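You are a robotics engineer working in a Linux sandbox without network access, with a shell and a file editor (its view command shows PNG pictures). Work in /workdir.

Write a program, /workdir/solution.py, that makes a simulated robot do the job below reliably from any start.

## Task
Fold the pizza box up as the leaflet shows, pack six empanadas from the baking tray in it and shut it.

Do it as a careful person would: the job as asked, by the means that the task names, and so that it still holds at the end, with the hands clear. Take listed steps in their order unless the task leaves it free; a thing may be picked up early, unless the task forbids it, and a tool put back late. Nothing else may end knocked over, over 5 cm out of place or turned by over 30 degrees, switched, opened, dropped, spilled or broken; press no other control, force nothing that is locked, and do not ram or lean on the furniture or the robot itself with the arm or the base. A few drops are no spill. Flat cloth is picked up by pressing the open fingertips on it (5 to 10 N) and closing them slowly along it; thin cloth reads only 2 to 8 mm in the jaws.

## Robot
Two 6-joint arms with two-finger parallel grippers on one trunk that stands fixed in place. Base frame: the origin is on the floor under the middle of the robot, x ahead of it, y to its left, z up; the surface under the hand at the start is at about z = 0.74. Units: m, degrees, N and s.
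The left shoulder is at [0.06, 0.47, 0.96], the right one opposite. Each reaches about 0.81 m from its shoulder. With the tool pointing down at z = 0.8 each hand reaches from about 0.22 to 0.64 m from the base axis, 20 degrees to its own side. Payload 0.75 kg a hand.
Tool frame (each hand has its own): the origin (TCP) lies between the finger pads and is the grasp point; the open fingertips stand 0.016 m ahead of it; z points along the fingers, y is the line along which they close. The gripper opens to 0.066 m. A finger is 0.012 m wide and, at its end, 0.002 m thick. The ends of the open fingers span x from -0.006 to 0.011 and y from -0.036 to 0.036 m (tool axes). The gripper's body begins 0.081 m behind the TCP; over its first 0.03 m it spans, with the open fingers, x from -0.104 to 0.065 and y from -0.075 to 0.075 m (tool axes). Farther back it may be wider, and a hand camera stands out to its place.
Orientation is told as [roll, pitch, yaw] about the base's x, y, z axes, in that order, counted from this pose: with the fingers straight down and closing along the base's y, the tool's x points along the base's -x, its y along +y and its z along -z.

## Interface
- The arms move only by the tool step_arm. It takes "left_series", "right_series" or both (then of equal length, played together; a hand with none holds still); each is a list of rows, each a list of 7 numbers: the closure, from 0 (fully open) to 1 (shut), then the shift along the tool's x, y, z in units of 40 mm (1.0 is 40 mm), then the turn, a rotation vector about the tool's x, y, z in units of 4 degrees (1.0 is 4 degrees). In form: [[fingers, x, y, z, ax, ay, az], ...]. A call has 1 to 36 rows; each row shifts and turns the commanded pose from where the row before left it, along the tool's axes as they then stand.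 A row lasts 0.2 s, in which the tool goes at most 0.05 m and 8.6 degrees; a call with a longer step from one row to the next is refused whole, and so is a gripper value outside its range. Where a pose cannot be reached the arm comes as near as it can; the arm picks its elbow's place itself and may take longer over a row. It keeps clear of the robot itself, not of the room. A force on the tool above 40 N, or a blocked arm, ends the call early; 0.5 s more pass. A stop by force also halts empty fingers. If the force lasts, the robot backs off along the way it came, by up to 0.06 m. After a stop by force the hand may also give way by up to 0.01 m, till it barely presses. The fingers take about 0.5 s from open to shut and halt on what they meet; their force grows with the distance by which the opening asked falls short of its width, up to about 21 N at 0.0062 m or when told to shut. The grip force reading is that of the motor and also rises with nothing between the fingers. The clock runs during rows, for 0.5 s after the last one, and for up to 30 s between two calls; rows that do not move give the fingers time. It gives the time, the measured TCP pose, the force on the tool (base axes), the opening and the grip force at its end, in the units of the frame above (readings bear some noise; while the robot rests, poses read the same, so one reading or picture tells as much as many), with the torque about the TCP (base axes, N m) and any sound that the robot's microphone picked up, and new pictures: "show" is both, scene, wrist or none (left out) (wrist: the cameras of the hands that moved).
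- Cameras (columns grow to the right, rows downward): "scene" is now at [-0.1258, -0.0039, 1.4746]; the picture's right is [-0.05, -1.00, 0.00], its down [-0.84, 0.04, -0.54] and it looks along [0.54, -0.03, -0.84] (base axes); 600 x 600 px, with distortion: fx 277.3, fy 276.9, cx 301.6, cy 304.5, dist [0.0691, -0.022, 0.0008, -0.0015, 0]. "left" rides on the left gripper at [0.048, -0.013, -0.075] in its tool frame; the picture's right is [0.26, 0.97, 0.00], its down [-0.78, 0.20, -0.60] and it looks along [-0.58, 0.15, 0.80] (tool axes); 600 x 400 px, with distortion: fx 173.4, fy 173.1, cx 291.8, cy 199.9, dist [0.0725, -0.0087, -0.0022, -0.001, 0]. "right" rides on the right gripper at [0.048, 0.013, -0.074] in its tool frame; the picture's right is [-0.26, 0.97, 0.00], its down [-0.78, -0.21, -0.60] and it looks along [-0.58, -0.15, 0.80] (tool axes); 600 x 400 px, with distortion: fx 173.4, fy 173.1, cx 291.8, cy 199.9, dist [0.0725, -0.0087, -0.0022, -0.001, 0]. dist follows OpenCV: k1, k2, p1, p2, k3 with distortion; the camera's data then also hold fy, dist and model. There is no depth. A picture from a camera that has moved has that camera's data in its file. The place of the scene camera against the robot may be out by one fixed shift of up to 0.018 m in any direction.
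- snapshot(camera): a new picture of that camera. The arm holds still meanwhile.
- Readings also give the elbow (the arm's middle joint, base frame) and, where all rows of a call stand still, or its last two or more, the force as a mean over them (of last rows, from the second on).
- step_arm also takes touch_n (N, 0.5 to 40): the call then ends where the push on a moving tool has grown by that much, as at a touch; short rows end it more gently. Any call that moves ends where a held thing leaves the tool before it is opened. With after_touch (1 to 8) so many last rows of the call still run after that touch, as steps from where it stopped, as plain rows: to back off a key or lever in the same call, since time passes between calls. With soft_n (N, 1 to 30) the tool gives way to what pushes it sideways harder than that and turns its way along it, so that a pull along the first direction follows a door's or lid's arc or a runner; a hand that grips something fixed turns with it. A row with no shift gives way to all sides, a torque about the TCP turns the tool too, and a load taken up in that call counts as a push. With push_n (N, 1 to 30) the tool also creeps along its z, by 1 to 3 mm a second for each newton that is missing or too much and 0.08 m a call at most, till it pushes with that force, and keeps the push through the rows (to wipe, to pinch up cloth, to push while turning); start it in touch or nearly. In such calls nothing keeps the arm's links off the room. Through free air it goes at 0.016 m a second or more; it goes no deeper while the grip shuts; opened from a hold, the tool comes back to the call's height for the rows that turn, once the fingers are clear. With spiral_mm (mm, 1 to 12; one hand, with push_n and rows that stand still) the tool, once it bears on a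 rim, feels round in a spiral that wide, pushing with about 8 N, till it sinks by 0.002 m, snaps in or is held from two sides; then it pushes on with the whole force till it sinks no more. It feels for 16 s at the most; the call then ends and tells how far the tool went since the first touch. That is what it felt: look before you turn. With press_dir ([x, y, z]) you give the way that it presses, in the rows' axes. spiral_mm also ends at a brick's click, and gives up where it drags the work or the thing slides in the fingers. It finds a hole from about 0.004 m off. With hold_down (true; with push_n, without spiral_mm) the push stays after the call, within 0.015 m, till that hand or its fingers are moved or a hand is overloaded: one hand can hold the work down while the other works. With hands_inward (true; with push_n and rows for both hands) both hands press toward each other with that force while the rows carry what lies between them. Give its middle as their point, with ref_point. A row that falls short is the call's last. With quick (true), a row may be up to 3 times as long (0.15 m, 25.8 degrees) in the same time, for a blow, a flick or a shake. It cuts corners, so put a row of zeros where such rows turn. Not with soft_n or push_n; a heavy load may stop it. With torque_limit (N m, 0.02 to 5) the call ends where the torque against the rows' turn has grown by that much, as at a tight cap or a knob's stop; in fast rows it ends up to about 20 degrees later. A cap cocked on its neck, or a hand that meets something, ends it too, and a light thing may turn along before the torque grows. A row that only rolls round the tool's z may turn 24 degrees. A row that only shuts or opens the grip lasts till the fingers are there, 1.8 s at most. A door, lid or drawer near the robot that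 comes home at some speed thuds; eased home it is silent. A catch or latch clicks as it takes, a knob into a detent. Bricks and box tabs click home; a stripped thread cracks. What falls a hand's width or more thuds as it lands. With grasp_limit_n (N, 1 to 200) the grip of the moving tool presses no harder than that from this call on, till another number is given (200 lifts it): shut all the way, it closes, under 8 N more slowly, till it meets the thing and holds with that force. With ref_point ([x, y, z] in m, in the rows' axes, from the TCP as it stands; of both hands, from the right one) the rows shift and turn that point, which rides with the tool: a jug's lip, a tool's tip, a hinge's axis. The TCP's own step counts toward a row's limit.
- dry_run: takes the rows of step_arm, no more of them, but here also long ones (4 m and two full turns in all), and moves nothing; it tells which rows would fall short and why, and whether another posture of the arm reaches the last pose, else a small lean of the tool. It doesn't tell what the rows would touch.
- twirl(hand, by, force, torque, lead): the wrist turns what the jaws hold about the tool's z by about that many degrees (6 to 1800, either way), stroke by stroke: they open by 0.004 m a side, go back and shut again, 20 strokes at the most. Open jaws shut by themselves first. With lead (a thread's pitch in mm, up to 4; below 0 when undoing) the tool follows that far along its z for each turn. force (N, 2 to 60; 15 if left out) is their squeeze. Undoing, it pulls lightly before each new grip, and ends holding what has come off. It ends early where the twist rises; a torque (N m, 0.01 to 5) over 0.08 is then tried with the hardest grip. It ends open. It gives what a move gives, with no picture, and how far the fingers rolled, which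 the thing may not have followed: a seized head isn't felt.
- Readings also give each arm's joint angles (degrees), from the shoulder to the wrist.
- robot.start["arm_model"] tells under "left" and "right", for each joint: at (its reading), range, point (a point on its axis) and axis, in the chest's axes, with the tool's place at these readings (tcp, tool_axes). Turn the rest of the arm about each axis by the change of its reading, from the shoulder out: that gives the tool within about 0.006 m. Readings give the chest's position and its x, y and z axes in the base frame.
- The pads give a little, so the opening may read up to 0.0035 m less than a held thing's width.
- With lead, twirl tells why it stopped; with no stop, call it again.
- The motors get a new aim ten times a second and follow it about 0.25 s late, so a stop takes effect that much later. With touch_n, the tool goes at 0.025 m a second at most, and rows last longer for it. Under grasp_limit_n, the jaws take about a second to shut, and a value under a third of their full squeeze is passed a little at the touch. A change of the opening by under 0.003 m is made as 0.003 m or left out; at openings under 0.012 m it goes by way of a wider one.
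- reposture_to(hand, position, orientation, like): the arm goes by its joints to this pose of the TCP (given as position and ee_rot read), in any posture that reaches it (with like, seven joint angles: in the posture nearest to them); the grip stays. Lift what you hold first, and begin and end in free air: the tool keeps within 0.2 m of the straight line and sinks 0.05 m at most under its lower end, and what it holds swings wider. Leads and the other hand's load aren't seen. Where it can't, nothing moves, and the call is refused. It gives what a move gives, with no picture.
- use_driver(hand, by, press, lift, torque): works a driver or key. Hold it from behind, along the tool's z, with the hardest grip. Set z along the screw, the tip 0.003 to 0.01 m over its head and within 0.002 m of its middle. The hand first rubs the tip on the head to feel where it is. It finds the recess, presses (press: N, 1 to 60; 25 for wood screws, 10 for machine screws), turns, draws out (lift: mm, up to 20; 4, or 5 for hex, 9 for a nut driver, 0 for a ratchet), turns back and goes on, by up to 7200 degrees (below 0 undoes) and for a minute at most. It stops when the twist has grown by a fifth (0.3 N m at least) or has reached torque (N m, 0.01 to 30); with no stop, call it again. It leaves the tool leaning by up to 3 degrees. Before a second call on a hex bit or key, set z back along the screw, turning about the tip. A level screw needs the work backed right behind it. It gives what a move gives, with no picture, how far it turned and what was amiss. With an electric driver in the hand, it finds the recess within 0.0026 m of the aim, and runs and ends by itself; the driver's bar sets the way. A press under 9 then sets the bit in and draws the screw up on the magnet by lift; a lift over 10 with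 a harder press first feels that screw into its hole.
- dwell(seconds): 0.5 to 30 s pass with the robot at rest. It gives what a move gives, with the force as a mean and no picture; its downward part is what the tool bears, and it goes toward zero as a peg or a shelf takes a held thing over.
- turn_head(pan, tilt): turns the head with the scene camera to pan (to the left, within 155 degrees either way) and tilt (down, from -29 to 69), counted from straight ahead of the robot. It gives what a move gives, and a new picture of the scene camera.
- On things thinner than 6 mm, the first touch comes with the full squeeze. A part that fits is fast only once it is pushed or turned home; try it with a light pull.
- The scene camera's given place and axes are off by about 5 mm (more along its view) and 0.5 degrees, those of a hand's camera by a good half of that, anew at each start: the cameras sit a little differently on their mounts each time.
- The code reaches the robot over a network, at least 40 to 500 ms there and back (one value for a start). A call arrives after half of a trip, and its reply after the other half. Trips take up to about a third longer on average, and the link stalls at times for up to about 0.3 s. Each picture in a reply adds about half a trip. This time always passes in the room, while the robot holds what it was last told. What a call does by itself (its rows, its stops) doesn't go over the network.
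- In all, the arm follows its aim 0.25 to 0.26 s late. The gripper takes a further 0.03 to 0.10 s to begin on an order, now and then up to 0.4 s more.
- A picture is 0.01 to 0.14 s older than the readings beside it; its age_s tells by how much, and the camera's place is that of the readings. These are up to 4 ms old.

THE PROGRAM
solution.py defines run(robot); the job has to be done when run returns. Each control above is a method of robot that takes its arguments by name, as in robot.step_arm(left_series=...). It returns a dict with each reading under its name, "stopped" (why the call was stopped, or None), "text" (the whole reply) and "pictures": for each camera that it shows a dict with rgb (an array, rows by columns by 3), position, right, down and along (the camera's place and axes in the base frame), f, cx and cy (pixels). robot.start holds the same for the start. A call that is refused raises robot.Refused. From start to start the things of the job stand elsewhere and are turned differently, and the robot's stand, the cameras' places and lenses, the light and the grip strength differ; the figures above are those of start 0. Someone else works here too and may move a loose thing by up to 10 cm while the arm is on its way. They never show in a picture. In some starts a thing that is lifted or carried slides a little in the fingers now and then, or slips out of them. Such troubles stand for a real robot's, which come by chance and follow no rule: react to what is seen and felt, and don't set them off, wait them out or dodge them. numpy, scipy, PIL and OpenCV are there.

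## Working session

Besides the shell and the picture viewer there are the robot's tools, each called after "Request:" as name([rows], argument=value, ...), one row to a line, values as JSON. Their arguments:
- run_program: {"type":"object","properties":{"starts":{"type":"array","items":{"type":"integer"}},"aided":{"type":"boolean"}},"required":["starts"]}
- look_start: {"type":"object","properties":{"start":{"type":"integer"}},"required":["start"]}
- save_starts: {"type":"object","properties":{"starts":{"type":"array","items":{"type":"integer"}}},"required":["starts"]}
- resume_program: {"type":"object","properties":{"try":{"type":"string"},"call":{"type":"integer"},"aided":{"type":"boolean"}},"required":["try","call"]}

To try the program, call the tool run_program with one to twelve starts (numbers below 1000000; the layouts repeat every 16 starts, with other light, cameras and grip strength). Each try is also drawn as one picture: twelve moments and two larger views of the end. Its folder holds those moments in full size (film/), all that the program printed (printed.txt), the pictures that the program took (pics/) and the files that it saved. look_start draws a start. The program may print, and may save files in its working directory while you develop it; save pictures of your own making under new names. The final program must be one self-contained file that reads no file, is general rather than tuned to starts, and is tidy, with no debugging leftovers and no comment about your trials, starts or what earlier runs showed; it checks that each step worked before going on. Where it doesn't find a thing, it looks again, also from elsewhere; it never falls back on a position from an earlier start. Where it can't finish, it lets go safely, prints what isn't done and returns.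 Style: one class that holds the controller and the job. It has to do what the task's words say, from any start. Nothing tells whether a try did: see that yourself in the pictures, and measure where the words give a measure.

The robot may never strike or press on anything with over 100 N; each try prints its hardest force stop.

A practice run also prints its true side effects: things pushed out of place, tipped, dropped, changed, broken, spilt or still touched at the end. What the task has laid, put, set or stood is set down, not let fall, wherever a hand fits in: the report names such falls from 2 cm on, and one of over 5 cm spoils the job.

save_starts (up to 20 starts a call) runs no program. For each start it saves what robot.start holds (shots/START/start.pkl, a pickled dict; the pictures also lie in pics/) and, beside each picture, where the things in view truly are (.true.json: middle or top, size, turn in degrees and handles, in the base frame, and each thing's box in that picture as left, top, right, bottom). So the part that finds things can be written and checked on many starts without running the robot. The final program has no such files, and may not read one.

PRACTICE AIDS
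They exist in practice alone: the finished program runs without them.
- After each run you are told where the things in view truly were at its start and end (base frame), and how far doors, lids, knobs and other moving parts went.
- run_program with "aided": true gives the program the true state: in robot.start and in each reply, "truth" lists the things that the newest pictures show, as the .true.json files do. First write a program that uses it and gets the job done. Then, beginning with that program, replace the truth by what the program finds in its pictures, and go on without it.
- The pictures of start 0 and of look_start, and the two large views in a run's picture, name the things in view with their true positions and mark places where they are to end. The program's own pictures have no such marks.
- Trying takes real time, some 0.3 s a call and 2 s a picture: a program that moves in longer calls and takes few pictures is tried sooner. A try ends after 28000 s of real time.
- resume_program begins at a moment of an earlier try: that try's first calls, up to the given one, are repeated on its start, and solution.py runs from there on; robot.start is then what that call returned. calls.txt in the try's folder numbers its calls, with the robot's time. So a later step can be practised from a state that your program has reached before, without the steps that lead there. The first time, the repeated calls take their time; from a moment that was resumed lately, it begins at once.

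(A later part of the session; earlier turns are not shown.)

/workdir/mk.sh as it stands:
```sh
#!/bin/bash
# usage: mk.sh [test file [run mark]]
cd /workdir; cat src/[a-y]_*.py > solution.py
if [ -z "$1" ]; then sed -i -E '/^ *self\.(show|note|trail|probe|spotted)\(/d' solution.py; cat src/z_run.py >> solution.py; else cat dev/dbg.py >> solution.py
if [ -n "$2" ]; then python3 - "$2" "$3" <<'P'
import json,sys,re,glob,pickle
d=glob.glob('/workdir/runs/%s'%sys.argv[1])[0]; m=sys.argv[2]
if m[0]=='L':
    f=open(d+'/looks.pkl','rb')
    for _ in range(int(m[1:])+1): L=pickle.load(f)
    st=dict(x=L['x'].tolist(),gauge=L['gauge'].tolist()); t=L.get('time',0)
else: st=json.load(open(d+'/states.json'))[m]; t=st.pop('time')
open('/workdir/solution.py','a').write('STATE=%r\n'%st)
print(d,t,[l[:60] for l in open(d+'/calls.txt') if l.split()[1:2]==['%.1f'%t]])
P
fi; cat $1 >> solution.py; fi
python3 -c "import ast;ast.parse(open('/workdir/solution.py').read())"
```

```bash
cd /workdir; for d in runs/101_*; do echo == $d; grep -E "dragged r|^L|GIVEUP|^--|ERROR|Error" $d/log.txt | cut -c1-110 | sed -E 's/ err \([^)]*\)//; s/ w[0-9.]+\/60 g[0-9]+//' | tr '\n' ' ' | sed 's/    dragged r/\n  /g'; echo; done
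```

```text
== runs/101_start106
L0 t94 0.75 (379 -152 -0.4) e(-0 0 -0)  
   tip (-69 -237 3) F (6 -5 18) f13 L1 t106 r0.75 (349 -69 -0.5) e(1 0 -0)  -- far 
   tip (-18 -311 4) F (3 2 4) >>['FORCE'] f13 L2 t115 r0.76 (367 -62 0.4) e(2 -1 -1)  
   tip (-19 -323 4) F (-8 -0 13) f7 L3 t127 r0.78 (384 -64 1.6) e(2 -1 -0)  -- near 
   tip (-71 -324 4) F (8 2 4) f13 L4 t136 r0.74 (371 -72 -2.2) e(-0 -0 -0)  
   tip (-60 -318 4) F (6 1 2) f15 L5 t144 r0.76 (364 -73 -4.9) e(0 0 0)  
   tip (-24 -318 4) F (2 1 2) f17 L6 t172 r0.70 (348 -72 0.0) e(0 -0 0)  -- far 
   tip (-7 -313 4) F (7 2 -2) f13 >>['FORCE'] L7 t183 r0.78 (383 -65 -0.2) e(2 -1 -0)  -- near 
== runs/101_start112
L0 t99 0.73 (437 -102 -0.1) e(-0 0 -0)  
   tip (-129 -289 4) F (5 0 2) f13 L1 t111 r0.72 (400 -84 -7.6) e(-1 1 0)  
   tip (-36 -316 3) F (-10 -4 31) f15 L2 t139 r0.72 (377 -83 -3.1) e(-1 -0 -0)  
   tip (-68 -307 4) F (8 0 5) f17 L3 t147 r0.73 (359 -73 -5.2) e(-0 0 -0)  
   tip (-37 -320 4) F (4 -0 1) >>['FORCE'] f19 L4 t173 r0.77 (359 -72 -4.6) e(-0 -0 0)  -- far 
   tip (-37 -320 4) F (4 -1 4) >>['FORCE'] f13 L5 t202 r0.76 (361 -72 -4.5) e(1 0 -1)  
   tip (23 -313 4) F (-12 -2 17) f7 L6 t232 r0.74 (387 -65 2.8) e(0 0 -0)  -- near 
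   tip (-74 -323 4) F (8 2 1) f13 L7 t242 r0.72 (371 -74 -1.0) e(-1 0 -0)  
   tip (-61 -318 4) F (7 0 3) f15 L8 t251 r0.71 (358 -74 -3.2) e(-0 0 -0)  -- far 
   tip (-39 -320 4) F (4 1 1) >>['FORCE'] f13 L9 t260 r0.75 (361 -73 -3.2) e(1 -0 -0)  
   tip (-13 -312 4) F (-12 -3 24) f7 L10 t274 r0.75 (384 -64 -2.4) e(0 0 -0)  -- near 
== runs/101_start132
L0 t114 0.76 (432 -98 0.3) e(0 0 0)  
   tip (-123 -291 4) F (8 -1 2) f13 L1 t128 r0.73 (393 -80 -7.5) e(-1 -0 0)  
   tip (-36 -320 4) F (0 0 3) f15 L2 t165 r0.73 (379 -81 -4.8) e(-2 -1 0)  
   tip (-38 -320 4) F (3 0 3) f17 L3 t202 r0.76 (377 -80 -4.3) e(-1 -1 1)  
   tip (-37 -318 4) F (0 -0 4) f19 L4 t240 r0.71 (371 -81 -2.9) e(-1 -0 0)  
   tip (-60 -311 4) F (10 -1 7) f21 L5 t255 r0.68 (358 -72 -4.7) e(-1 -1 0)  -- far 
   tip (-34 -318 4) F (7 -0 -1) >>['FORCE'] f13 L6 t284 r0.73 (361 -72 -4.2) e(0 -0 -0)  
   tip (21 -315 3) F (-15 -4 26) f7 L7 t319 r0.75 (388 -66 2.5) e(-0 -0 0)  -- near 
   tip (-77 -322 3) F (8 2 0) f13 L8 t331 r0.80 (372 -73 -1.4) e(-1 0 1)  
   tip (-63 -319 3) F (8 -0 6) f15 L9 t342 r0.72 (359 -72 -3.7) e(-0 -0 0)  -- far 
   tip (-36 -320 4) F (3 0 6) >>['FORCE'] f13 L10 t373 r0.76 (360 -73 -3.6) e(0 -0 0)  
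   tip (19 -315 3) F (-15 -5 24) f7 L11 t408 r0.72 (391 -67 2.7) e(-0 -1 1)  -- near 
== runs/101_start141
L0 t95 0.63 (427 -98 0.2) e(0 0 0)  
   tip (-117 -292 4) F (6 -1 4) f13 L1 t106 r0.67 (394 -81 -5.4) e(-1 -0 1)  
   tip (-35 -318 4) F (0 -8 15) f15 L2 t133 r0.70 (383 -85 -3.7) e(-1 -0 0)  
   tip (-37 -316 3) F (6 -20 34) f17 L3 t160 r0.70 (380 -84 -3.0) e(-1 -0 -0)  
   tip (-70 -308 3) F (9 -2 6) f19 L4 t171 r0.63 (361 -72 -5.0) e(-0 -0 0)  
   tip (-38 -320 4) F (2 1 6) >>['FORCE'] f21 L5 t194 r0.66 (361 -72 -4.9) e(-0 -1 0)  
   tip (-36 -321 4) F (3 -0 3) >>['FORCE'] f15 L6 t220 r0.67 (361 -71 -4.6) e(-1 -1 0)  -- far 
   tip (-33 -320 4) F (8 1 0) >>['FORCE'] f13 L7 t247 r0.69 (365 -70 -4.0) e(0 -1 0)  
   tip (15 -316 3) F (-12 -1 24) f7 L8 t274 r0.69 (385 -62 2.4) e(0 -0 0)  -- near 
   tip (-74 -328 4) F (7 1 4) f13 L9 t283 r0.68 (366 -73 -0.5) e(-1 -1 0)  
   tip (-53 -318 4) F (6 -2 3) f15 L10 t292 r0.67 (362 -72 -2.9) e(1 -1 0)  -- far 
   tip (-12 -309 3) F (-13 -2 26) f13 L11 t301 r0.66 (387 -64 -2.8) e(-0 -1 0)  -- near 
== runs/101_start161
L0 t155 0.68 (304 -228 -44.8) e(0 -0 0)  
   tip (119 30 3) F (-18 -10 31) f13 L1 t189 r0.70 (360 -186 -20.2) e(0 -1 -0)  
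   tip (142 4 3) F (1 -5 25) f15 L2 t220 r0.73 (405 -149 0.8) e(-1 0 -0)  
== runs/101_start49
L0 t152 0.64 (304 -228 -44.6) e(0 -0 0)  
   tip (118 30 3) F (-18 -11 35) f13 L1 t187 r0.67 (360 -187 -20.4) e(-1 -2 1)  
   tip (139 3 3) F (-17 -12 28) f15 L2 t218 r0.77 (405 -149 0.9) e(0 -2 -0)  
== runs/101_start65
L0 t159 0.66 (305 -228 -44.6) e(0 -0 0)  
   tip (118 30 3) F (-13 -8 29) f13 L1 t194 r0.72 (360 -187 -20.2) e(-1 -3 1)  
   tip (141 6 3) F (-13 -10 31) f15 L2 t224 r0.76 (405 -147 1.2) e(-1 -2 0)  
```

```bash
cd /workdir && ./mk.sh && awk 'length>120 {print FNR": "$0}' solution.py; grep -n -E "self\.(show|note|trail|probe|spotted)|class Dev|open\(" solution.py; diff bak_100/solution_final.py solution.py; python3 dev/mock.py 1 0 2>&1 | tail -14; mkdir -p bak_102 && cp -r src bak_102/ && cp solution.py bak_102/solution_final.py
```

```text
898c898,900
<         """Slides the box under the fingertips till its point `where` is at home; to turn it takes both hands."""
---
>         """Slides the box under the fingertips till its point `where` is at home; to turn it takes both hands.
> 
>         Gives the force for a further try: more in case the fingers have slid, but less after a stop by force."""
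930,932c932,935
<         self.play({h: self.lay(h, [carried(pose, part) for part in parts],
<                                load=(Z * force + moves[h] * 5 / (np.linalg.norm(moves[h]) + 0.002), tip()))
<                    for h, pose in begin.items()})
---
>         loads = {h: Z * (force if h == 'right' else max(force, 13)) + move * 5 / (np.linalg.norm(move) + 0.002)
>                  for h, move in moves.items()}
>         through = self.play({h: self.lay(h, [carried(pose, part) for part in parts], load=(loads[h], tip()))
>                              for h, pose in begin.items()})
938a942
>         return min(force + 2, 22) if through else max(force - 6, 3)
945,946c949,950
<         home, where = np.array([x, y]), np.zeros(2)
<         for force in (13, 13, 16, 19, 22, 22, 22):
---
>         home, where, force = np.array([x, y]), np.zeros(2), 13
>         for _ in range(9):
950c954
<             self.drag(home, where, force)
---
>             force = self.drag(home, where, force)
962c966
<         h, guesses, top, folds, drags = 'right', (), 12 + want / 0.61, 0, 0
---
>         h, guesses, top, folds, force = 'right', (), 12 + want / 0.61, 0, 13
973,974c977
<                 self.drag(home, where, np.clip(10 + 3 * drags, 13, 22))
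<                 drags += 1
---
>                 force = self.drag(home, where, force)
976c979
<             drags = 0
---
>             force = 13
1425c1428
<         if abs(self.x[2]) > 0.35:
---
>         if self.places or abs(self.x[2]) > 0.35:
leaflet [ 0.628 -0.48  -0.768]
tray [0.557 0.22  0.82 ]
tray [0.557 0.095 0.82 ]
leaflet [ 0.499 -0.356 -0.768]
1 calls 903 rows 4452 pics 216 {'right': 18, 'left': 19, 'scene': 4}
   survey>travel left deck [0.224 0.023 0.838]
   make_room>slide>slide_leaflet>slide_leaflet>g>grip right leaflet [ 0.537 -0.658  0.869] 9.0
   make_room>slide>slide_leaflet>slide_leaflet right leaflet [ 0.528 -0.671  0.874] 9.0
   front_ears>sweep near 0.168
   put_back>slide>slide_leaflet>slide_leaflet right leaflet [ 0.545 -0.695  0.876] 9.0
0 calls 795 rows 3436 pics 178 {'right': 10, 'left': 10, 'scene': 2}
   front_ears>sweep near 0.168
```

Request:
run_program(starts=[172,173,174,175,176,177,178,179,180,181,182,183])

```text
start 172: the program ran to its end; ended at 1726 s after 1221 calls; force stops 9, the hardest at 45 N; side effects: none; picture: runs/102_start172/film.png
truly, at the start (base frame, m): pizza box middle [0.43, -0.1, 0.741], turned -180.0 degrees; empanada middle [0.446, 0.317, 0.757], turned -175.0 degrees; pizza box inside top [0.43, -0.102, 0.743], turned -180.0 degrees; empanada middle [0.448, 0.241, 0.757], turned 6.0 degrees; empanada middle [0.534, 0.244, 0.757], turned -172.0 degrees; empanada middle [0.363, 0.238, 0.757], turned 175.0 degrees; empanada middle [0.36, 0.314, 0.757], turned -1.0 degrees; empanada middle [0.532, 0.32, 0.757], turned 177.0 degrees; pizza box right front ear middle [0.299, 0.037, 0.741], turned to -0.0 degrees (shut 90.0, open 0.0); pizza box right side middle [0.299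, -0.1, 0.741], turned to 0.0 degrees (shut 90.0, open 0.0); pizza box front wall middle [0.43, 0.036, 0.741], turned to -0.0 degrees (shut 90.0, open 0.0); pizza box wall top middle [0.43, 0.064, 0.741], turned to 0.0 degrees (shut 90.0, open 0.0); pizza box inner wall middle [0.43, 0.091, 0.741], turned to 0.0 degrees (shut 90.0, open 0.0); baking tray middle [0.447, 0.279, 0.746], turned 92.0 degrees; pizza box right back ear middle [0.299, -0.236, 0.741], turned to 0.0 degrees (shut 90.0, open 0.0); pizza box left front ear middle [0.561, 0.037, 0.741], turned to -0.0 degrees (shut 90.0, open 0.0)
truly, at the end (base frame, m): pizza box middle [0.342, -0.017, 0.741], turned -178.0 degrees; baking tray middle [0.447, 0.279, 0.746], turned 92.0 degrees
truly, parts that move: pizza box right front ear turns from 90 (shut) to 0 (open) degrees: -0 at the start, -68.8 to 170.5 on the way, 89.6 at the end; pizza box right side turns from 90 (shut) to 0 (open) degrees: 0 at the start, -0.1 to 157.9 on the way, 90.5 at the end; pizza box front wall turns from 90 (shut) to 0 (open) degrees: -0 at the start, -0.2 to 91.2 on the way, 89.4 at the end; pizza box wall top turns from 90 (shut) to 0 (open) degrees: 0 at the start, -0.1 to 97.9 on the way, 91.3 at the end; pizza box inner wall turns from 90 (shut) to 0 (open) degrees: 0 at the start, -0.1 to 109.8 on the way, 87.8 at the end; pizza box right back ear turns from 90 (shut) to 0 (open) degrees: 0 at the start, -68.8 to 171.4 on the way, 90 at the end; pizza box left front ear turns from 90 (shut) to 0 (open) degrees: -0 at the start, -31.9 to 165.1 on the way, 89.6 at the end; pizza box back wall turns from 90 (shut) to 0 (open) degrees: -0 at the start, -2.8 to 90.5 on the way, 87.2 at the end
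Done at 101 s: find the blank.
Done at 101 s: make room.
Done at 530 s: fold the side walls up.
Done at 736 s: fold the front ears in.
Done at 777 s: fold the front wall up.
Done at 865 s: lock the inner wall.
Could not fold the back ears in: the box slides from under the hand.
Done at 1004 s: fold the back ears in.
Done at 1371 s: fold the wings and the flap up.
Done at 1423 s: fold the back wall up.
Done at 1639 s: pack the empanadas.
Done at 1726 s: shut the lid.
Done at 1726 s: put things back.

start 173: the program ran to its end; ended at 1812 s after 1072 calls; force stops 2, the hardest at 40 N; side effects: none; picture: runs/102_start173/film.png
truly, at the start (base frame, m): pizza box middle [0.43, -0.1, 0.741], turned -180.0 degrees; empanada middle [0.544, 0.278, 0.757], turned -161.0 degrees; pizza box inside top [0.43, -0.102, 0.743], turned -180.0 degrees; empanada middle [0.376, 0.241, 0.757], turned -174.0 degrees; empanada middle [0.443, 0.334, 0.757], turned -164.0 degrees; empanada middle [0.359, 0.315, 0.757], turned 10.0 degrees; empanada middle [0.46, 0.259, 0.757], turned 17.0 degrees; empanada middle [0.527, 0.352, 0.757], turned -172.0 degrees; pizza box right front ear middle [0.299, 0.037, 0.741], turned to -0.0 degrees (shut 90.0, open 0.0); pizza box front wall middle [0.43, 0.036, 0.741], turned to -0.0 degrees (shut 90.0, open 0.0); pizza box wall top middle [0.43, 0.064, 0.741], turned to 0.0 degrees (shut 90.0, open 0.0); baking tray middle [0.452, 0.296, 0.746], turned 103.0 degrees; pizza box inner wall middle [0.43, 0.091, 0.741], turned to 0.0 degrees (shut 90.0, open 0.0); pizza box right side middle [0.299, -0.1, 0.741], turned to 0.0 degrees (shut 90.0, open 0.0); pizza box left front ear middle [0.561, 0.037, 0.741],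 turned to -0.0 degrees (shut 90.0, open 0.0); pizza box left side middle [0.561, -0.1, 0.741], turned to 0.0 degrees (shut 90.0, open 0.0)
truly, at the end (base frame, m): baking tray middle [0.451, 0.298, 0.746], turned 103.0 degrees
truly, parts that move: pizza box right front ear turns from 90 (shut) to 0 (open) degrees: -0 at the start, -34.8 to 170.8 on the way, 89.6 at the end; pizza box front wall turns from 90 (shut) to 0 (open) degrees: -0 at the start, -0.2 to 91.4 on the way, 89.4 at the end; pizza box wall top turns from 90 (shut) to 0 (open) degrees: 0 at the start, 0 to 98 on the way, 90.1 at the end; pizza box inner wall turns from 90 (shut) to 0 (open) degrees: 0 at the start, -0.1 to 99.1 on the way, 89 at the end; pizza box right side turns from 90 (shut) to 0 (open) degrees: 0 at the start, 0 to 149.8 on the way, 89.4 at the end; pizza box left front ear turns from 90 (shut) to 0 (open) degrees: -0 at the start, -76.8 to 165.6 on the way, 89.6 at the end; pizza box left side turns from 90 (shut) to 0 (open) degrees: 0 at the start, 0 to 160.4 on the way, 89.8 at the end; pizza box right back ear turns from 90 (shut) to 0 (open) degrees: 0 at the start, -35.5 to 172 on the way, 92.3 at the end
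Done at 115 s: find the blank.
Done at 115 s: make room.
Done at 532 s: fold the side walls up.
Done at 722 s: fold the front ears in.
Done at 770 s: fold the front wall up.
Done at 884 s: lock the inner wall.
Done at 960 s: fold the back ears in.
Done at 1393 s: fold the wings and the flap up.
Done at 1465 s: fold the back wall up.
Done at 1718 s: pack the empanadas.
Done at 1812 s: shut the lid.
Done at 1812 s: put things back.

start 174: the program ran to its end; ended at 2925 s after 2005 calls; force stops 0; side effects: empanada1 was dropped, not set down; empanada was let fall 6 cm into its place; picture: runs/102_start174/film.png
truly, at the start (base frame, m): pizza box middle [0.43, -0.1, 0.741], turned -180.0 degrees; empanada middle [0.398, 0.418, 0.757], turned -117.0 degrees; pizza box inside top [0.43, -0.102, 0.743], turned -180.0 degrees; empanada middle [0.436, 0.309, 0.757], turned 72.0 degrees; empanada middle [0.468, 0.389, 0.757], turned -106.0 degrees; empanada middle [0.366, 0.338, 0.757], turned -109.0 degrees; empanada middle [0.403, 0.23, 0.757], turned -119.0 degrees; empanada middle [0.333, 0.258, 0.757], turned 65.0 degrees; pizza box right front ear middle [0.299, 0.037, 0.741], turned to -0.0 degrees (shut 90.0, open 0.0); pizza box right side middle [0.299, -0.1, 0.741], turned to 0.0 degrees (shut 90.0, open 0.0); pizza box front wall middle [0.43, 0.036, 0.741], turned to -0.0 degrees (shut 90.0, open 0.0); baking tray middle [0.401, 0.324, 0.746], turned 158.0 degrees; pizza box wall top middle [0.43, 0.064, 0.741], turned to 0.0 degrees (shut 90.0, open 0.0); pizza box inner wall middle [0.43, 0.091, 0.741], turned to 0.0 degrees (shut 90.0, open 0.0); pizza box right back ear middle [0.299, -0.236, 0.741], turned to 0.0 degrees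 (shut 90.0, open 0.0); pizza box left front ear middle [0.561, 0.037, 0.741], turned to -0.0 degrees (shut 90.0, open 0.0)
truly, at the end (base frame, m): pizza box middle [0.353, -0.003, 0.741], turned -178.0 degrees; empanada middle [0.411, -0.05, 0.756], turned -90.0 degrees; pizza box inside top [0.353, -0.005, 0.743], turned -178.0 degrees; empanada middle [0.358, -0.053, 0.756], turned 92.0 degrees; empanada middle [0.298, -0.054, 0.756], turned 98.0 degrees; empanada middle [0.415, 0.026, 0.756], turned 81.0 degrees; empanada middle [0.397, 0.076, 0.754], turned -103.0 degrees; empanada middle [0.354, 0.029, 0.756], turned -89.0 degrees; pizza box lid flap middle [0.363, -0.37, 0.836], turned to 60.2 degrees (shut 90.0, open 0.0); pizza box right lid wing middle [0.259, -0.264, 0.806], turned to 92.2 degrees (shut 90.0, open 0.0); pizza box lid middle [0.36, -0.264, 0.787], turned to -1.9 degrees (shut 90.0, open 0.0); baking tray middle [0.399, 0.324, 0.746], turned 158.0 degrees; pizza box left lid wing middle [0.461, -0.259, 0.806], turned to 94.5 degrees (shut 90.0, open 0.0)
truly, parts that move: pizza box right front ear turns from 90 (shut) to 0 (open) degrees: -0 at the start, -32.1 to 164.6 on the way, 89.6 at the end; pizza box right side turns from 90 (shut) to 0 (open) degrees: 0 at the start, 0 to 149.8 on the way, 89.4 at the end; pizza box front wall turns from 90 (shut) to 0 (open) degrees: -0 at the start, -0.2 to 91.3 on the way, 89.4 at the end; pizza box wall top turns from 90 (shut) to 0 (open) degrees: 0 at the start, 0 to 97.9 on the way, 90.1 at the end; pizza box inner wall turns from 90 (shut) to 0 (open) degrees: 0 at the start, -0.2 to 109.5 on the way, 89.1 at the end; pizza box right back ear turns from 90 (shut) to 0 (open) degrees: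 0 at the start, -32.6 to 170.4 on the way, 90.2 at the end; pizza box left front ear turns from 90 (shut) to 0 (open) degrees: -0 at the start, -78.9 to 171.8 on the way, 89.6 at the end; pizza box lid flap turns from 90 (shut) to 0 (open) degrees: 0 at the start, 0 to 110.9 on the way, 60.2 at the end
Done at 102 s: find the blank.
Done at 102 s: make room.
Done at 471 s: fold the side walls up.
Done at 625 s: fold the front ears in.
Done at 668 s: fold the front wall up.
Done at 772 s: lock the inner wall.
Done at 840 s: fold the back ears in.
Done at 1248 s: fold the wings and the flap up.
Done at 1297 s: fold the back wall up.
Could not pack the empanadas: not all six are in the box.
Could not pack the empanadas: not all six are in the box.
Could not pack the empanadas: not all six are in the box.
Could not pack the empanadas: not all six are in the box.
Could not pack the empanadas: not all six are in the box.
Could not pack the empanadas: not all six are in the box.
Not done: pack the empanadas, shut the lid, put things back.

start 175: the program ran to its end; ended at 1728 s after 1174 calls; force stops 3, the hardest at 40 N; side effects: none; picture: runs/102_start175/film.png
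truly, at the start (base frame, m): pizza box middle [0.43, -0.1, 0.741], turned -180.0 degrees; empanada middle [0.556, 0.338, 0.757], turned 10.0 degrees; pizza box inside top [0.43, -0.102, 0.743], turned -180.0 degrees; empanada middle [0.474, 0.312, 0.757], turned -159.0 degrees; empanada middle [0.414, 0.214, 0.757], turned 12.0 degrees; empanada middle [0.578, 0.266, 0.757], turned -166.0 degrees; empanada middle [0.496, 0.24, 0.757], turned 20.0 degrees; empanada middle [0.392, 0.286, 0.757], turned 23.0 degrees; pizza box right side middle [0.299, -0.1, 0.741], turned to 0.0 degrees (shut 90.0, open 0.0); pizza box right front ear middle [0.299, 0.037, 0.741], turned to -0.0 degrees (shut 90.0, open 0.0); pizza box front wall middle [0.43, 0.036, 0.741], turned to -0.0 degrees (shut 90.0, open 0.0); pizza box wall top middle [0.43, 0.064, 0.741], turned to 0.0 degrees (shut 90.0, open 0.0); pizza box right back ear middle [0.299, -0.236, 0.741], turned to 0.0 degrees (shut 90.0, open 0.0); pizza box inner wall middle [0.43, 0.091, 0.741], turned to 0.0 degrees (shut 90.0, open 0.0); pizza box back wall middle [0.43, -0.237, 0.741], turned to -0.0 degrees (shut 90.0, open 0.0); pizza box left side middle [0.561, -0.1, 0.741], turned to 0.0 degrees (shut 90.0, open 0.0)
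truly, at the end (base frame, m): pizza box middle [0.36, -0.026, 0.741], turned -179.0 degrees; baking tray middle [0.487, 0.274, 0.746], turned -72.0 degrees
truly, parts that move: pizza box right side turns from 90 (shut) to 0 (open) degrees: 0 at the start, 0 to 150.5 on the way, 89.8 at the end; pizza box right front ear turns from 90 (shut) to 0 (open) degrees: -0 at the start, -35.6 to 167.7 on the way, 89.6 at the end; pizza box front wall turns from 90 (shut) to 0 (open) degrees: -0 at the start, -0.2 to 91.3 on the way, 89.4 at the end; pizza box wall top turns from 90 (shut) to 0 (open) degrees: 0 at the start, 0 to 98.1 on the way, 85.9 at the end; pizza box right back ear turns from 90 (shut) to 0 (open) degrees: 0 at the start, -36.3 to 168.6 on the way, 90.1 at the end; pizza box inner wall turns from 90 (shut) to 0 (open) degrees: 0 at the start, -0.1 to 109.1 on the way, 93.2 at the end; pizza box back wall turns from 90 (shut) to 0 (open) degrees: -0 at the start, -2.3 to 90.5 on the way, 87.3 at the end; pizza box left side turns from 90 (shut) to 0 (open) degrees: 0 at the start, 0 to 159.8 on the way, 90.1 at the end
Done at 100 s: find the blank.
Done at 100 s: make room.
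Done at 507 s: fold the side walls up.
Done at 678 s: fold the front ears in.
Done at 719 s: fold the front wall up.
Done at 823 s: lock the inner wall.
Done at 890 s: fold the back ears in.
Done at 1350 s: fold the wings and the flap up.
Done at 1413 s: fold the back wall up.
Done at 1638 s: pack the empanadas.
Done at 1728 s: shut the lid.
Done at 1728 s: put things back.

start 176: the program ran to its end; ended at 1561 s after 1156 calls; force stops 4, the hardest at 40 N; side effects: none; picture: runs/102_start176/film.png
truly, at the start (base frame, m): pizza box middle [0.43, -0.1, 0.741], turned -180.0 degrees; empanada middle [0.49, 0.329, 0.757], turned -161.0 degrees; pizza box inside top [0.43, -0.102, 0.743], turned -180.0 degrees; empanada middle [0.427, 0.233, 0.757], turned 10.0 degrees; empanada middle [0.407, 0.307, 0.757], turned 21.0 degrees; empanada middle [0.51, 0.255, 0.757], turned 18.0 degrees; empanada middle [0.593, 0.277, 0.757], turned -168.0 degrees; empanada middle [0.574, 0.351, 0.757], turned 8.0 degrees; pizza box right front ear middle [0.299, 0.037, 0.741], turned to -0.0 degrees (shut 90.0, open 0.0); pizza box front wall middle [0.43, 0.036, 0.741], turned to -0.0 degrees (shut 90.0, open 0.0); pizza box right side middle [0.299, -0.1, 0.741], turned to 0.0 degrees (shut 90.0, open 0.0); pizza box wall top middle [0.43, 0.064, 0.741], turned to 0.0 degrees (shut 90.0, open 0.0); pizza box inner wall middle [0.43, 0.091, 0.741], turned to 0.0 degrees (shut 90.0, open 0.0); pizza box left front ear middle [0.561, 0.037, 0.741], turned to -0.0 degrees (shut 90.0, open 0.0); pizza box left side middle [0.561, -0.1, 0.741], turned to 0.0 degrees (shut 90.0, open 0.0); pizza box right back ear middle [0.299, -0.236, 0.741],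 turned to 0.0 degrees (shut 90.0, open 0.0)
truly, at the end (base frame, m): baking tray middle [0.499, 0.295, 0.746], turned -76.0 degrees
truly, parts that move: pizza box right front ear turns from 90 (shut) to 0 (open) degrees: -0 at the start, -75.2 to 172 on the way, 89.6 at the end; pizza box front wall turns from 90 (shut) to 0 (open) degrees: -0 at the start, -0.2 to 91.3 on the way, 89.4 at the end; pizza box right side turns from 90 (shut) to 0 (open) degrees: 0 at the start, 0 to 160 on the way, 90.2 at the end; pizza box wall top turns from 90 (shut) to 0 (open) degrees: 0 at the start, -0.3 to 98.3 on the way, 88.6 at the end; pizza box inner wall turns from 90 (shut) to 0 (open) degrees: 0 at the start, -1.3 to 109.1 on the way, 90.6 at the end; pizza box left front ear turns from 90 (shut) to 0 (open) degrees: -0 at the start, -72.1 to 165.8 on the way, 89.6 at the end; pizza box left side turns from 90 (shut) to 0 (open) degrees: 0 at the start, 0 to 158.9 on the way, 90.1 at the end; pizza box right back ear turns from 90 (shut) to 0 (open) degrees: 0 at the start, -75.1 to 171.5 on the way, 90 at the end
Done at 94 s: find the blank.
Done at 94 s: make room.
Done at 532 s: fold the side walls up.
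Done at 672 s: fold the front ears in.
Done at 710 s: fold the front wall up.
Done at 802 s: lock the inner wall.
Done at 866 s: fold the back ears in.
Done at 1165 s: fold the wings and the flap up.
Done at 1222 s: fold the back wall up.
Done at 1481 s: pack the empanadas.
Done at 1560 s: shut the lid.
Done at 1560 s: put things back.

start 177: the program ran to its end; ended at 1934 s after 1138 calls; force stops 1, the hardest at 40 N; side effects: empanada was let fall 5 cm into its place; picture: runs/102_start177/film.png
truly, at the start (base frame, m): pizza box middle [0.304, -0.234, 0.741], turned 135.0 degrees; empanada middle [0.584, 0.068, 0.757], turned 51.0 degrees; pizza box inside top [0.303, -0.235, 0.743], turned 135.0 degrees; empanada middle [0.588, 0.183, 0.757], turned -138.0 degrees; empanada middle [0.47, 0.058, 0.757], turned 44.0 degrees; empanada middle [0.643, 0.131, 0.757], turned -127.0 degrees; empanada middle [0.529, 0.121, 0.757], turned -130.0 degrees; empanada middle [0.525, 0.006, 0.757], turned -140.0 degrees; pizza box front wall middle [0.4, -0.137, 0.741], turned to -0.0 degrees (shut 90.0, open 0.0); pizza box right side middle [0.211, -0.141, 0.741], turned to 0.0 degrees (shut 90.0, open 0.0); pizza box right front ear middle [0.308, -0.044, 0.741], turned to -0.0 degrees (shut 90.0, open 0.0); pizza box wall top middle [0.42, -0.117, 0.741], turned to 0.0 degrees (shut 90.0, open 0.0); pizza box inner wall middle [0.439, -0.098, 0.741], turned to 0.0 degrees (shut 90.0, open 0.0); pizza box left side middle [0.397, -0.326, 0.741], turned to 0.0 degrees (shut 90.0, open 0.0); pizza box left front ear middle [0.494, -0.229, 0.741], turned to -0.0 degrees (shut 90.0, open 0.0); pizza box back wall middle [0.207, -0.33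, 0.741], turned to -0.0 degrees (shut 90.0, open 0.0)
truly, at the end (base frame, m): pizza box middle [0.358, -0.17, 0.741], turned -180.0 degrees; pizza box inside top [0.358, -0.172, 0.743], turned -180.0 degrees; box leaflet middle [0.567, -0.427, 0.873], turned -134.0 degrees; pizza box back wall middle [0.358, -0.283, 0.766], turned to 87.5 degrees (shut 90.0, open 0.0); pizza box lid middle [0.358, -0.177, 0.788], turned to 93.6 degrees (shut 90.0, open 0.0); pizza box right lid wing middle [0.255, -0.174, 0.769], turned to 89.2 degrees (shut 90.0, open 0.0); pizza box right side middle [0.252, -0.17, 0.766], turned to 91.1 degrees (shut 90.0, open 0.0); pizza box left lid wing middle [0.458, -0.174, 0.769], turned to 96.3 degrees (shut 90.0, open 0.0)
truly, parts that move: pizza box front wall turns from 90 (shut) to 0 (open) degrees: -0 at the start, -0.2 to 91.3 on the way, 89.4 at the end; pizza box right side turns from 90 (shut) to 0 (open) degrees: 0 at the start, 0 to 152.6 on the way, 91.1 at the end; pizza box right front ear turns from 90 (shut) to 0 (open) degrees: -0 at the start, -46 to 166.3 on the way, 89.6 at the end; pizza box wall top turns from 90 (shut) to 0 (open) degrees: 0 at the start, -0.5 to 98 on the way, 90.8 at the end; pizza box inner wall turns from 90 (shut) to 0 (open) degrees: 0 at the start, 0 to 109.1 on the way, 88.4 at the end; pizza box left side turns from 90 (shut) to 0 (open) degrees: 0 at the start, 0 to 160.7 on the way, 90 at the end; pizza box left front ear turns from 90 (shut) to 0 (open) degrees: -0 at the start, -77.9 to 168.8 on the way, 89.6 at the end; pizza box back wall turns from 90 (shut) to 0 (open) degrees: -0 at the start, -1.4 to 90.5 on the way, 87.5 at the end
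Done at 104 s: find the blank.
Done at 348 s: make room.
Done at 687 s: fold the side walls up.
Done at 853 s: fold the front ears in.
Done at 899 s: fold the front wall up.
Done at 1001 s: lock the inner wall.
Done at 1074 s: fold the back ears in.
Done at 1425 s: fold the wings and the flap up.
Done at 1479 s: fold the back wall up.
Done at 1756 s: pack the empanadas.
Done at 1848 s: shut the lid.
Done at 1934 s: put things back.

start 178: the program ran to its end; ended at 1576 s after 1089 calls; force stops 5, the hardest at 45 N; side effects: none; picture: runs/102_start178/film.png
truly, at the start (base frame, m): pizza box middle [0.43, -0.1, 0.741], turned -180.0 degrees; empanada middle [0.496, 0.244, 0.757], turned -11.0 degrees; pizza box inside top [0.43, -0.102, 0.743], turned -180.0 degrees; empanada middle [0.579, 0.223, 0.757], turned 163.0 degrees; empanada middle [0.412, 0.265, 0.757], turned -19.0 degrees; empanada middle [0.514, 0.318, 0.757], turned 170.0 degrees; empanada middle [0.598, 0.297, 0.757], turned -21.0 degrees; empanada middle [0.431, 0.339, 0.757], turned -8.0 degrees; pizza box right front ear middle [0.299, 0.037, 0.741], turned to -0.0 degrees (shut 90.0, open 0.0); pizza box right side middle [0.299, -0.1, 0.741], turned to 0.0 degrees (shut 90.0, open 0.0); baking tray middle [0.505, 0.281, 0.746], turned -104.0 degrees; pizza box front wall middle [0.43, 0.036, 0.741], turned to -0.0 degrees (shut 90.0, open 0.0); pizza box wall top middle [0.43, 0.064, 0.741], turned to 0.0 degrees (shut 90.0, open 0.0); pizza box inner wall middle [0.43, 0.091, 0.741], turned to 0.0 degrees (shut 90.0, open 0.0); pizza box right back ear middle [0.299, -0.236, 0.741], turned to 0.0 degrees (shut 90.0, open 0.0); pizza box back wall middle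 [0.43, -0.237, 0.741], turned to -0.0 degrees (shut 90.0, open 0.0)
truly, at the end (base frame, m): baking tray middle [0.505, 0.281, 0.746], turned -104.0 degrees
truly, parts that move: pizza box right front ear turns from 90 (shut) to 0 (open) degrees: -0 at the start, -46.1 to 164.7 on the way, 89.6 at the end; pizza box right side turns from 90 (shut) to 0 (open) degrees: 0 at the start, 0 to 151.3 on the way, 89.6 at the end; pizza box front wall turns from 90 (shut) to 0 (open) degrees: -0 at the start, -0.2 to 91.1 on the way, 89.4 at the end; pizza box wall top turns from 90 (shut) to 0 (open) degrees: 0 at the start, -0.1 to 97.8 on the way, 91.5 at the end; pizza box inner wall turns from 90 (shut) to 0 (open) degrees: 0 at the start, -0.1 to 99.8 on the way, 87.6 at the end; pizza box right back ear turns from 90 (shut) to 0 (open) degrees: 0 at the start, -46.7 to 170.9 on the way, 90.1 at the end; pizza box back wall turns from 90 (shut) to 0 (open) degrees: -0 at the start, -1.2 to 90.5 on the way, 87.5 at the end; pizza box lid flap turns from 90 (shut) to 0 (open) degrees: 0 at the start, 0 to 114.1 on the way, 86.3 at the end
Done at 102 s: find the blank.
Done at 102 s: make room.
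Done at 446 s: fold the side walls up.
Done at 618 s: fold the front ears in.
Done at 660 s: fold the front wall up.
Done at 759 s: lock the inner wall.
Done at 826 s: fold the back ears in.
Done at 1210 s: fold the wings and the flap up.
Done at 1274 s: fold the back wall up.
Done at 1492 s: pack the empanadas.
Done at 1576 s: shut the lid.
Done at 1576 s: put things back.

start 179: the program ran to its end; ended at 1875 s after 1412 calls; force stops 7, the hardest at 43 N; side effects: none; picture: runs/102_start179/film.png
truly, at the start (base frame, m): pizza box middle [0.38, -0.05, 0.741], turned -180.0 degrees; empanada middle [0.501, 0.237, 0.757], turned -179.0 degrees; pizza box inside top [0.38, -0.052, 0.743], turned -180.0 degrees; empanada middle [0.416, 0.245, 0.757], turned -1.0 degrees; empanada middle [0.337, 0.328, 0.757], turned -8.0 degrees; empanada middle [0.33, 0.252, 0.757], turned 168.0 degrees; empanada middle [0.422, 0.32, 0.757], turned 178.0 degrees; empanada middle [0.508, 0.313, 0.757], turned 170.0 degrees; pizza box right side middle [0.249, -0.05, 0.741], turned to 0.0 degrees (shut 90.0, open 0.0); pizza box right front ear middle [0.249, 0.087, 0.741], turned to -0.0 degrees (shut 90.0, open 0.0); pizza box front wall middle [0.38, 0.086, 0.741], turned to -0.0 degrees (shut 90.0, open 0.0); pizza box wall top middle [0.38, 0.114, 0.741], turned to 0.0 degrees (shut 90.0, open 0.0); pizza box inner wall middle [0.38, 0.141, 0.741], turned to 0.0 degrees (shut 90.0, open 0.0); pizza box right back ear middle [0.249, -0.186, 0.741], turned to 0.0 degrees (shut 90.0, open 0.0); pizza box back wall middle [0.38, -0.187, 0.741], turned to -0.0 degrees (shut 90.0, open 0.0); pizza box left side middle [0.511, -0.05, 0.741],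 turned to 0.0 degrees (shut 90.0, open 0.0)
truly, at the end (base frame, m): baking tray middle [0.419, 0.281, 0.746], turned 85.0 degrees
truly, parts that move: pizza box right side turns from 90 (shut) to 0 (open) degrees: 0 at the start, 0 to 149 on the way, 89.3 at the end; pizza box right front ear turns from 90 (shut) to 0 (open) degrees: -0 at the start, -29.9 to 168.4 on the way, 89.6 at the end; pizza box front wall turns from 90 (shut) to 0 (open) degrees: -0 at the start, -0.2 to 91.3 on the way, 89.4 at the end; pizza box wall top turns from 90 (shut) to 0 (open) degrees: 0 at the start, -0.1 to 97.8 on the way, 90.8 at the end; pizza box inner wall turns from 90 (shut) to 0 (open) degrees: 0 at the start, -0.1 to 109.7 on the way, 88.4 at the end; pizza box right back ear turns from 90 (shut) to 0 (open) degrees: 0 at the start, -30.4 to 170.1 on the way, 90 at the end; pizza box back wall turns from 90 (shut) to 0 (open) degrees: -0 at the start, -0.6 to 90.5 on the way, 87.5 at the end; pizza box left side turns from 90 (shut) to 0 (open) degrees: 0 at the start, 0 to 157.1 on the way, 89.4 at the end
Done at 89 s: find the blank.
Done at 89 s: make room.
Done at 405 s: fold the side walls up.
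Done at 597 s: fold the front ears in.
Done at 637 s: fold the front wall up.
Done at 730 s: lock the inner wall.
Done at 795 s: fold the back ears in.
Done at 1534 s: fold the wings and the flap up.
Done at 1592 s: fold the back wall up.
Done at 1794 s: pack the empanadas.
Done at 1874 s: shut the lid.
Done at 1874 s: put things back.

start 180: the program ran to its end; ended at 1487 s after 1126 calls; force stops 4, the hardest at 40 N; side effects: none; picture: runs/102_start180/film.png
truly, at the start (base frame, m): pizza box middle [0.43, -0.1, 0.741], turned -180.0 degrees; empanada middle [0.49, 0.261, 0.757], turned -78.0 degrees; pizza box inside top [0.43, -0.102, 0.743], turned -180.0 degrees; empanada middle [0.391, 0.318, 0.757], turned -68.0 degrees; empanada middle [0.434, 0.424, 0.757], turned -65.0 degrees; empanada middle [0.418, 0.236, 0.757], turned 106.0 degrees; empanada middle [0.462, 0.342, 0.757], turned 113.0 degrees; empanada middle [0.363, 0.399, 0.757], turned -76.0 degrees; pizza box right front ear middle [0.299, 0.037, 0.741], turned to -0.0 degrees (shut 90.0, open 0.0); pizza box right side middle [0.299, -0.1, 0.741], turned to 0.0 degrees (shut 90.0, open 0.0); pizza box front wall middle [0.43, 0.036, 0.741], turned to -0.0 degrees (shut 90.0, open 0.0); pizza box wall top middle [0.43, 0.064, 0.741], turned to 0.0 degrees (shut 90.0, open 0.0); pizza box inner wall middle [0.43, 0.091, 0.741], turned to 0.0 degrees (shut 90.0, open 0.0); baking tray middle [0.426, 0.33, 0.746], turned -161.0 degrees; pizza box right back ear middle [0.299, -0.236, 0.741], turned to 0.0 degrees (shut 90.0, open 0.0); pizza box back wall middle [0.43, -0.237, 0.741], turned to -0.0 degrees (shut 90.0, open 0.0)
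truly, at the end (base frame, m): baking tray middle [0.426, 0.33, 0.746], turned -161.0 degrees
truly, parts that move: pizza box right front ear turns from 90 (shut) to 0 (open) degrees: -0 at the start, -34.1 to 167.7 on the way, 89.6 at the end; pizza box right side turns from 90 (shut) to 0 (open) degrees: 0 at the start, 0 to 149.9 on the way, 90.5 at the end; pizza box front wall turns from 90 (shut) to 0 (open) degrees: -0 at the start, -0.2 to 91.3 on the way, 89.4 at the end; pizza box wall top turns from 90 (shut) to 0 (open) degrees: 0 at the start, 0 to 98.1 on the way, 89.8 at the end; pizza box inner wall turns from 90 (shut) to 0 (open) degrees: 0 at the start, 0 to 109.6 on the way, 89.4 at the end; pizza box right back ear turns from 90 (shut) to 0 (open) degrees: 0 at the start, -34.7 to 172 on the way, 90.7 at the end; pizza box back wall turns from 90 (shut) to 0 (open) degrees: -0 at the start, -0.5 to 90.5 on the way, 87.5 at the end; pizza box lid flap turns from 90 (shut) to 0 (open) degrees: 0 at the start, 0 to 112.8 on the way, 86 at the end
Done at 94 s: find the blank.
Done at 94 s: make room.
Done at 416 s: fold the side walls up.
Done at 566 s: fold the front ears in.
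Done at 604 s: fold the front wall up.
Done at 688 s: lock the inner wall.
Done at 750 s: fold the back ears in.
Done at 1141 s: fold the wings and the flap up.
Done at 1216 s: fold the back wall up.
Done at 1410 s: pack the empanadas.
Done at 1487 s: shut the lid.
Done at 1487 s: put things back.

start 181: the program ran to its end; ended at 1530 s after 1092 calls; force stops 2, the hardest at 44 N; side effects: none; picture: runs/102_start181/film.png
truly, at the start (base frame, m): pizza box middle [0.43, -0.1, 0.741], turned -180.0 degrees; empanada middle [0.523, 0.365, 0.757], turned -126.0 degrees; pizza box inside top [0.43, -0.102, 0.743], turned -180.0 degrees; empanada middle [0.408, 0.237, 0.757], turned -139.0 degrees; empanada middle [0.466, 0.416, 0.757], turned -137.0 degrees; empanada middle [0.351, 0.287, 0.757], turned 45.0 degrees; empanada middle [0.465, 0.301, 0.757], turned 52.0 degrees; empanada middle [0.409, 0.351, 0.757], turned -129.0 degrees; pizza box right front ear middle [0.299, 0.037, 0.741], turned to -0.0 degrees (shut 90.0, open 0.0); pizza box right side middle [0.299, -0.1, 0.741], turned to 0.0 degrees (shut 90.0, open 0.0); pizza box front wall middle [0.43, 0.036, 0.741], turned to -0.0 degrees (shut 90.0, open 0.0); pizza box wall top middle [0.43, 0.064, 0.741], turned to 0.0 degrees (shut 90.0, open 0.0); pizza box inner wall middle [0.43, 0.091, 0.741], turned to 0.0 degrees (shut 90.0, open 0.0); baking tray middle [0.437, 0.326, 0.746], turned 138.0 degrees; pizza box right back ear middle [0.299, -0.236, 0.741], turned to 0.0 degrees (shut 90.0, open 0.0); pizza box left front ear middle [0.561, 0.037, 0.741], turned to -0.0 degrees (shut 90.0, open 0.0)
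truly, at the end (base frame, m): pizza box middle [0.355, -0.005, 0.741], turned 180.0 degrees; baking tray middle [0.437, 0.327, 0.746], turned 138.0 degrees
truly, parts that move: pizza box right front ear turns from 90 (shut) to 0 (open) degrees: -0 at the start, -70.2 to 165.1 on the way, 89.6 at the end; pizza box right side turns from 90 (shut) to 0 (open) degrees: 0 at the start, 0 to 160.8 on the way, 89.9 at the end; pizza box front wall turns from 90 (shut) to 0 (open) degrees: -0 at the start, -0.2 to 90.7 on the way, 89.4 at the end; pizza box wall top turns from 90 (shut) to 0 (open) degrees: 0 at the start, 0 to 97.9 on the way, 89.8 at the end; pizza box inner wall turns from 90 (shut) to 0 (open) degrees: 0 at the start, 0 to 109.6 on the way, 89.4 at the end; pizza box right back ear turns from 90 (shut) to 0 (open) degrees: 0 at the start, -70.2 to 170.7 on the way, 90 at the end; pizza box left front ear turns from 90 (shut) to 0 (open) degrees: -0 at the start, -74.6 to 166.1 on the way, 89.6 at the end; pizza box lid flap turns from 90 (shut) to 0 (open) degrees: 0 at the start, 0 to 112.7 on the way, 86 at the end
Done at 95 s: find the blank.
Done at 95 s: make room.
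Done at 389 s: fold the side walls up.
Done at 528 s: fold the front ears in.
Done at 568 s: fold the front wall up.
Done at 660 s: lock the inner wall.
Done at 723 s: fold the back ears in.
Done at 1173 s: fold the wings and the flap up.
Done at 1233 s: fold the back wall up.
Done at 1450 s: pack the empanadas.
Done at 1530 s: shut the lid.
Done at 1530 s: put things back.

start 182: the program ran to its end; ended at 1430 s after 1062 calls; force stops 2, the hardest at 42 N; side effects: none; picture: runs/102_start182/film.png
truly, at the start (base frame, m): pizza box middle [0.43, -0.1, 0.741], turned -180.0 degrees; empanada middle [0.372, 0.327, 0.757], turned -13.0 degrees; pizza box inside top [0.43, -0.102, 0.743], turned -180.0 degrees; empanada middle [0.453, 0.299, 0.757], turned 165.0 degrees; empanada middle [0.51, 0.199, 0.757], turned 158.0 degrees; empanada middle [0.535, 0.271, 0.757], turned -26.0 degrees; empanada middle [0.347, 0.255, 0.757], turned -24.0 degrees; empanada middle [0.429, 0.227, 0.757], turned -16.0 degrees; pizza box right side middle [0.299, -0.1, 0.741], turned to 0.0 degrees (shut 90.0, open 0.0); pizza box right front ear middle [0.299, 0.037, 0.741], turned to -0.0 degrees (shut 90.0, open 0.0); pizza box front wall middle [0.43, 0.036, 0.741], turned to -0.0 degrees (shut 90.0, open 0.0); pizza box wall top middle [0.43, 0.064, 0.741], turned to 0.0 degrees (shut 90.0, open 0.0); pizza box right back ear middle [0.299, -0.236, 0.741], turned to 0.0 degrees (shut 90.0, open 0.0); pizza box inner wall middle [0.43, 0.091, 0.741], turned to 0.0 degrees (shut 90.0, open 0.0); pizza box back wall middle [0.43, -0.237, 0.741], turned to -0.0 degrees (shut 90.0, open 0.0); baking tray middle [0.441, 0.263, 0.746], turned -109.0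 degrees
truly, at the end (base frame, m): pizza box middle [0.357, -0.008, 0.741], turned 177.0 degrees; baking tray middle [0.441, 0.263, 0.746], turned -109.0 degrees
truly, parts that move: pizza box right side turns from 90 (shut) to 0 (open) degrees: 0 at the start, 0 to 150.7 on the way, 89.3 at the end; pizza box right front ear turns from 90 (shut) to 0 (open) degrees: -0 at the start, -38.6 to 162.5 on the way, 89.6 at the end; pizza box front wall turns from 90 (shut) to 0 (open) degrees: -0 at the start, -0.2 to 91.1 on the way, 89.4 at the end; pizza box wall top turns from 90 (shut) to 0 (open) degrees: 0 at the start, 0 to 96.8 on the way, 90.3 at the end; pizza box right back ear turns from 90 (shut) to 0 (open) degrees: 0 at the start, -39.2 to 166.2 on the way, 89.4 at the end; pizza box inner wall turns from 90 (shut) to 0 (open) degrees: 0 at the start, -0.4 to 110.2 on the way, 88.9 at the end; pizza box back wall turns from 90 (shut) to 0 (open) degrees: -0 at the start, -0.3 to 90.5 on the way, 87.5 at the end; pizza box left side turns from 90 (shut) to 0 (open) degrees: 0 at the start, 0 to 154.2 on the way, 89.4 at the end
Done at 93 s: find the blank.
Done at 93 s: make room.
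Done at 376 s: fold the side walls up.
Done at 514 s: fold the front ears in.
Done at 553 s: fold the front wall up.
Done at 651 s: lock the inner wall.
Done at 752 s: fold the back ears in.
Done at 1099 s: fold the wings and the flap up.
Done at 1157 s: fold the back wall up.
Done at 1351 s: pack the empanadas.
Done at 1430 s: shut the lid.
Done at 1430 s: put things back.

start 183: the program ran to its end; ended at 1935 s after 1337 calls; force stops 6, the hardest at 45 N; side effects: none; picture: runs/102_start183/film.png
truly, at the start (base frame, m): pizza box middle [0.38, -0.15, 0.741], turned -180.0 degrees; empanada middle [0.4, 0.216, 0.757], turned -8.0 degrees; pizza box inside top [0.38, -0.152, 0.743], turned -180.0 degrees; empanada middle [0.485, 0.199, 0.757], turned 174.0 degrees; empanada middle [0.5, 0.273, 0.757], turned 163.0 degrees; empanada middle [0.316, 0.233, 0.757], turned 161.0 degrees; empanada middle [0.331, 0.307, 0.757], turned -15.0 degrees; empanada middle [0.416, 0.29, 0.757], turned 171.0 degrees; pizza box front wall middle [0.38, -0.014, 0.741], turned to -0.0 degrees (shut 90.0, open 0.0); pizza box wall top middle [0.38, 0.014, 0.741], turned to 0.0 degrees (shut 90.0, open 0.0); pizza box inner wall middle [0.38, 0.041, 0.741], turned to 0.0 degrees (shut 90.0, open 0.0); pizza box right front ear middle [0.249, -0.013, 0.741], turned to -0.0 degrees (shut 90.0, open 0.0); pizza box left front ear middle [0.511, -0.013, 0.741], turned to -0.0 degrees (shut 90.0, open 0.0); pizza box right side middle [0.249, -0.15, 0.741], turned to 0.0 degrees (shut 90.0, open 0.0); pizza box left side middle [0.511, -0.15, 0.741], turned to 0.0 degrees (shut 90.0, open 0.0); pizza box back wall middle [0.38, -0.287, 0.741], turned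 to -0.0 degrees (shut 90.0, open 0.0)
truly, at the end (base frame, m): baking tray middle [0.408, 0.253, 0.746], turned 79.0 degrees
truly, parts that move: pizza box front wall turns from 90 (shut) to 0 (open) degrees: -0 at the start, -0.2 to 91.4 on the way, 89.4 at the end; pizza box wall top turns from 90 (shut) to 0 (open) degrees: 0 at the start, 0 to 98.1 on the way, 91.1 at the end; pizza box inner wall turns from 90 (shut) to 0 (open) degrees: 0 at the start, -0.1 to 98.9 on the way, 88 at the end; pizza box right front ear turns from 90 (shut) to 0 (open) degrees: -0 at the start, -29 to 162.4 on the way, 89.6 at the end; pizza box left front ear turns from 90 (shut) to 0 (open) degrees: -0 at the start, -78.9 to 163 on the way, 89.6 at the end; pizza box right side turns from 90 (shut) to 0 (open) degrees: 0 at the start, 0 to 148.7 on the way, 89.3 at the end; pizza box left side turns from 90 (shut) to 0 (open) degrees: 0 at the start, 0 to 162 on the way, 89.9 at the end; pizza box back wall turns from 90 (shut) to 0 (open) degrees: -0 at the start, -0.5 to 90.5 on the way, 87.5 at the end
Done at 101 s: find the blank.
Done at 101 s: make room.
Done at 504 s: fold the side walls up.
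Done at 684 s: fold the front ears in.
Done at 726 s: fold the front wall up.
Done at 830 s: lock the inner wall.
Done at 902 s: fold the back ears in.
Done at 1567 s: fold the wings and the flap up.
Done at 1631 s: fold the back wall up.
Done at 1849 s: pack the empanadas.
Done at 1935 s: shut the lid.
Done at 1935 s: put things back.
```

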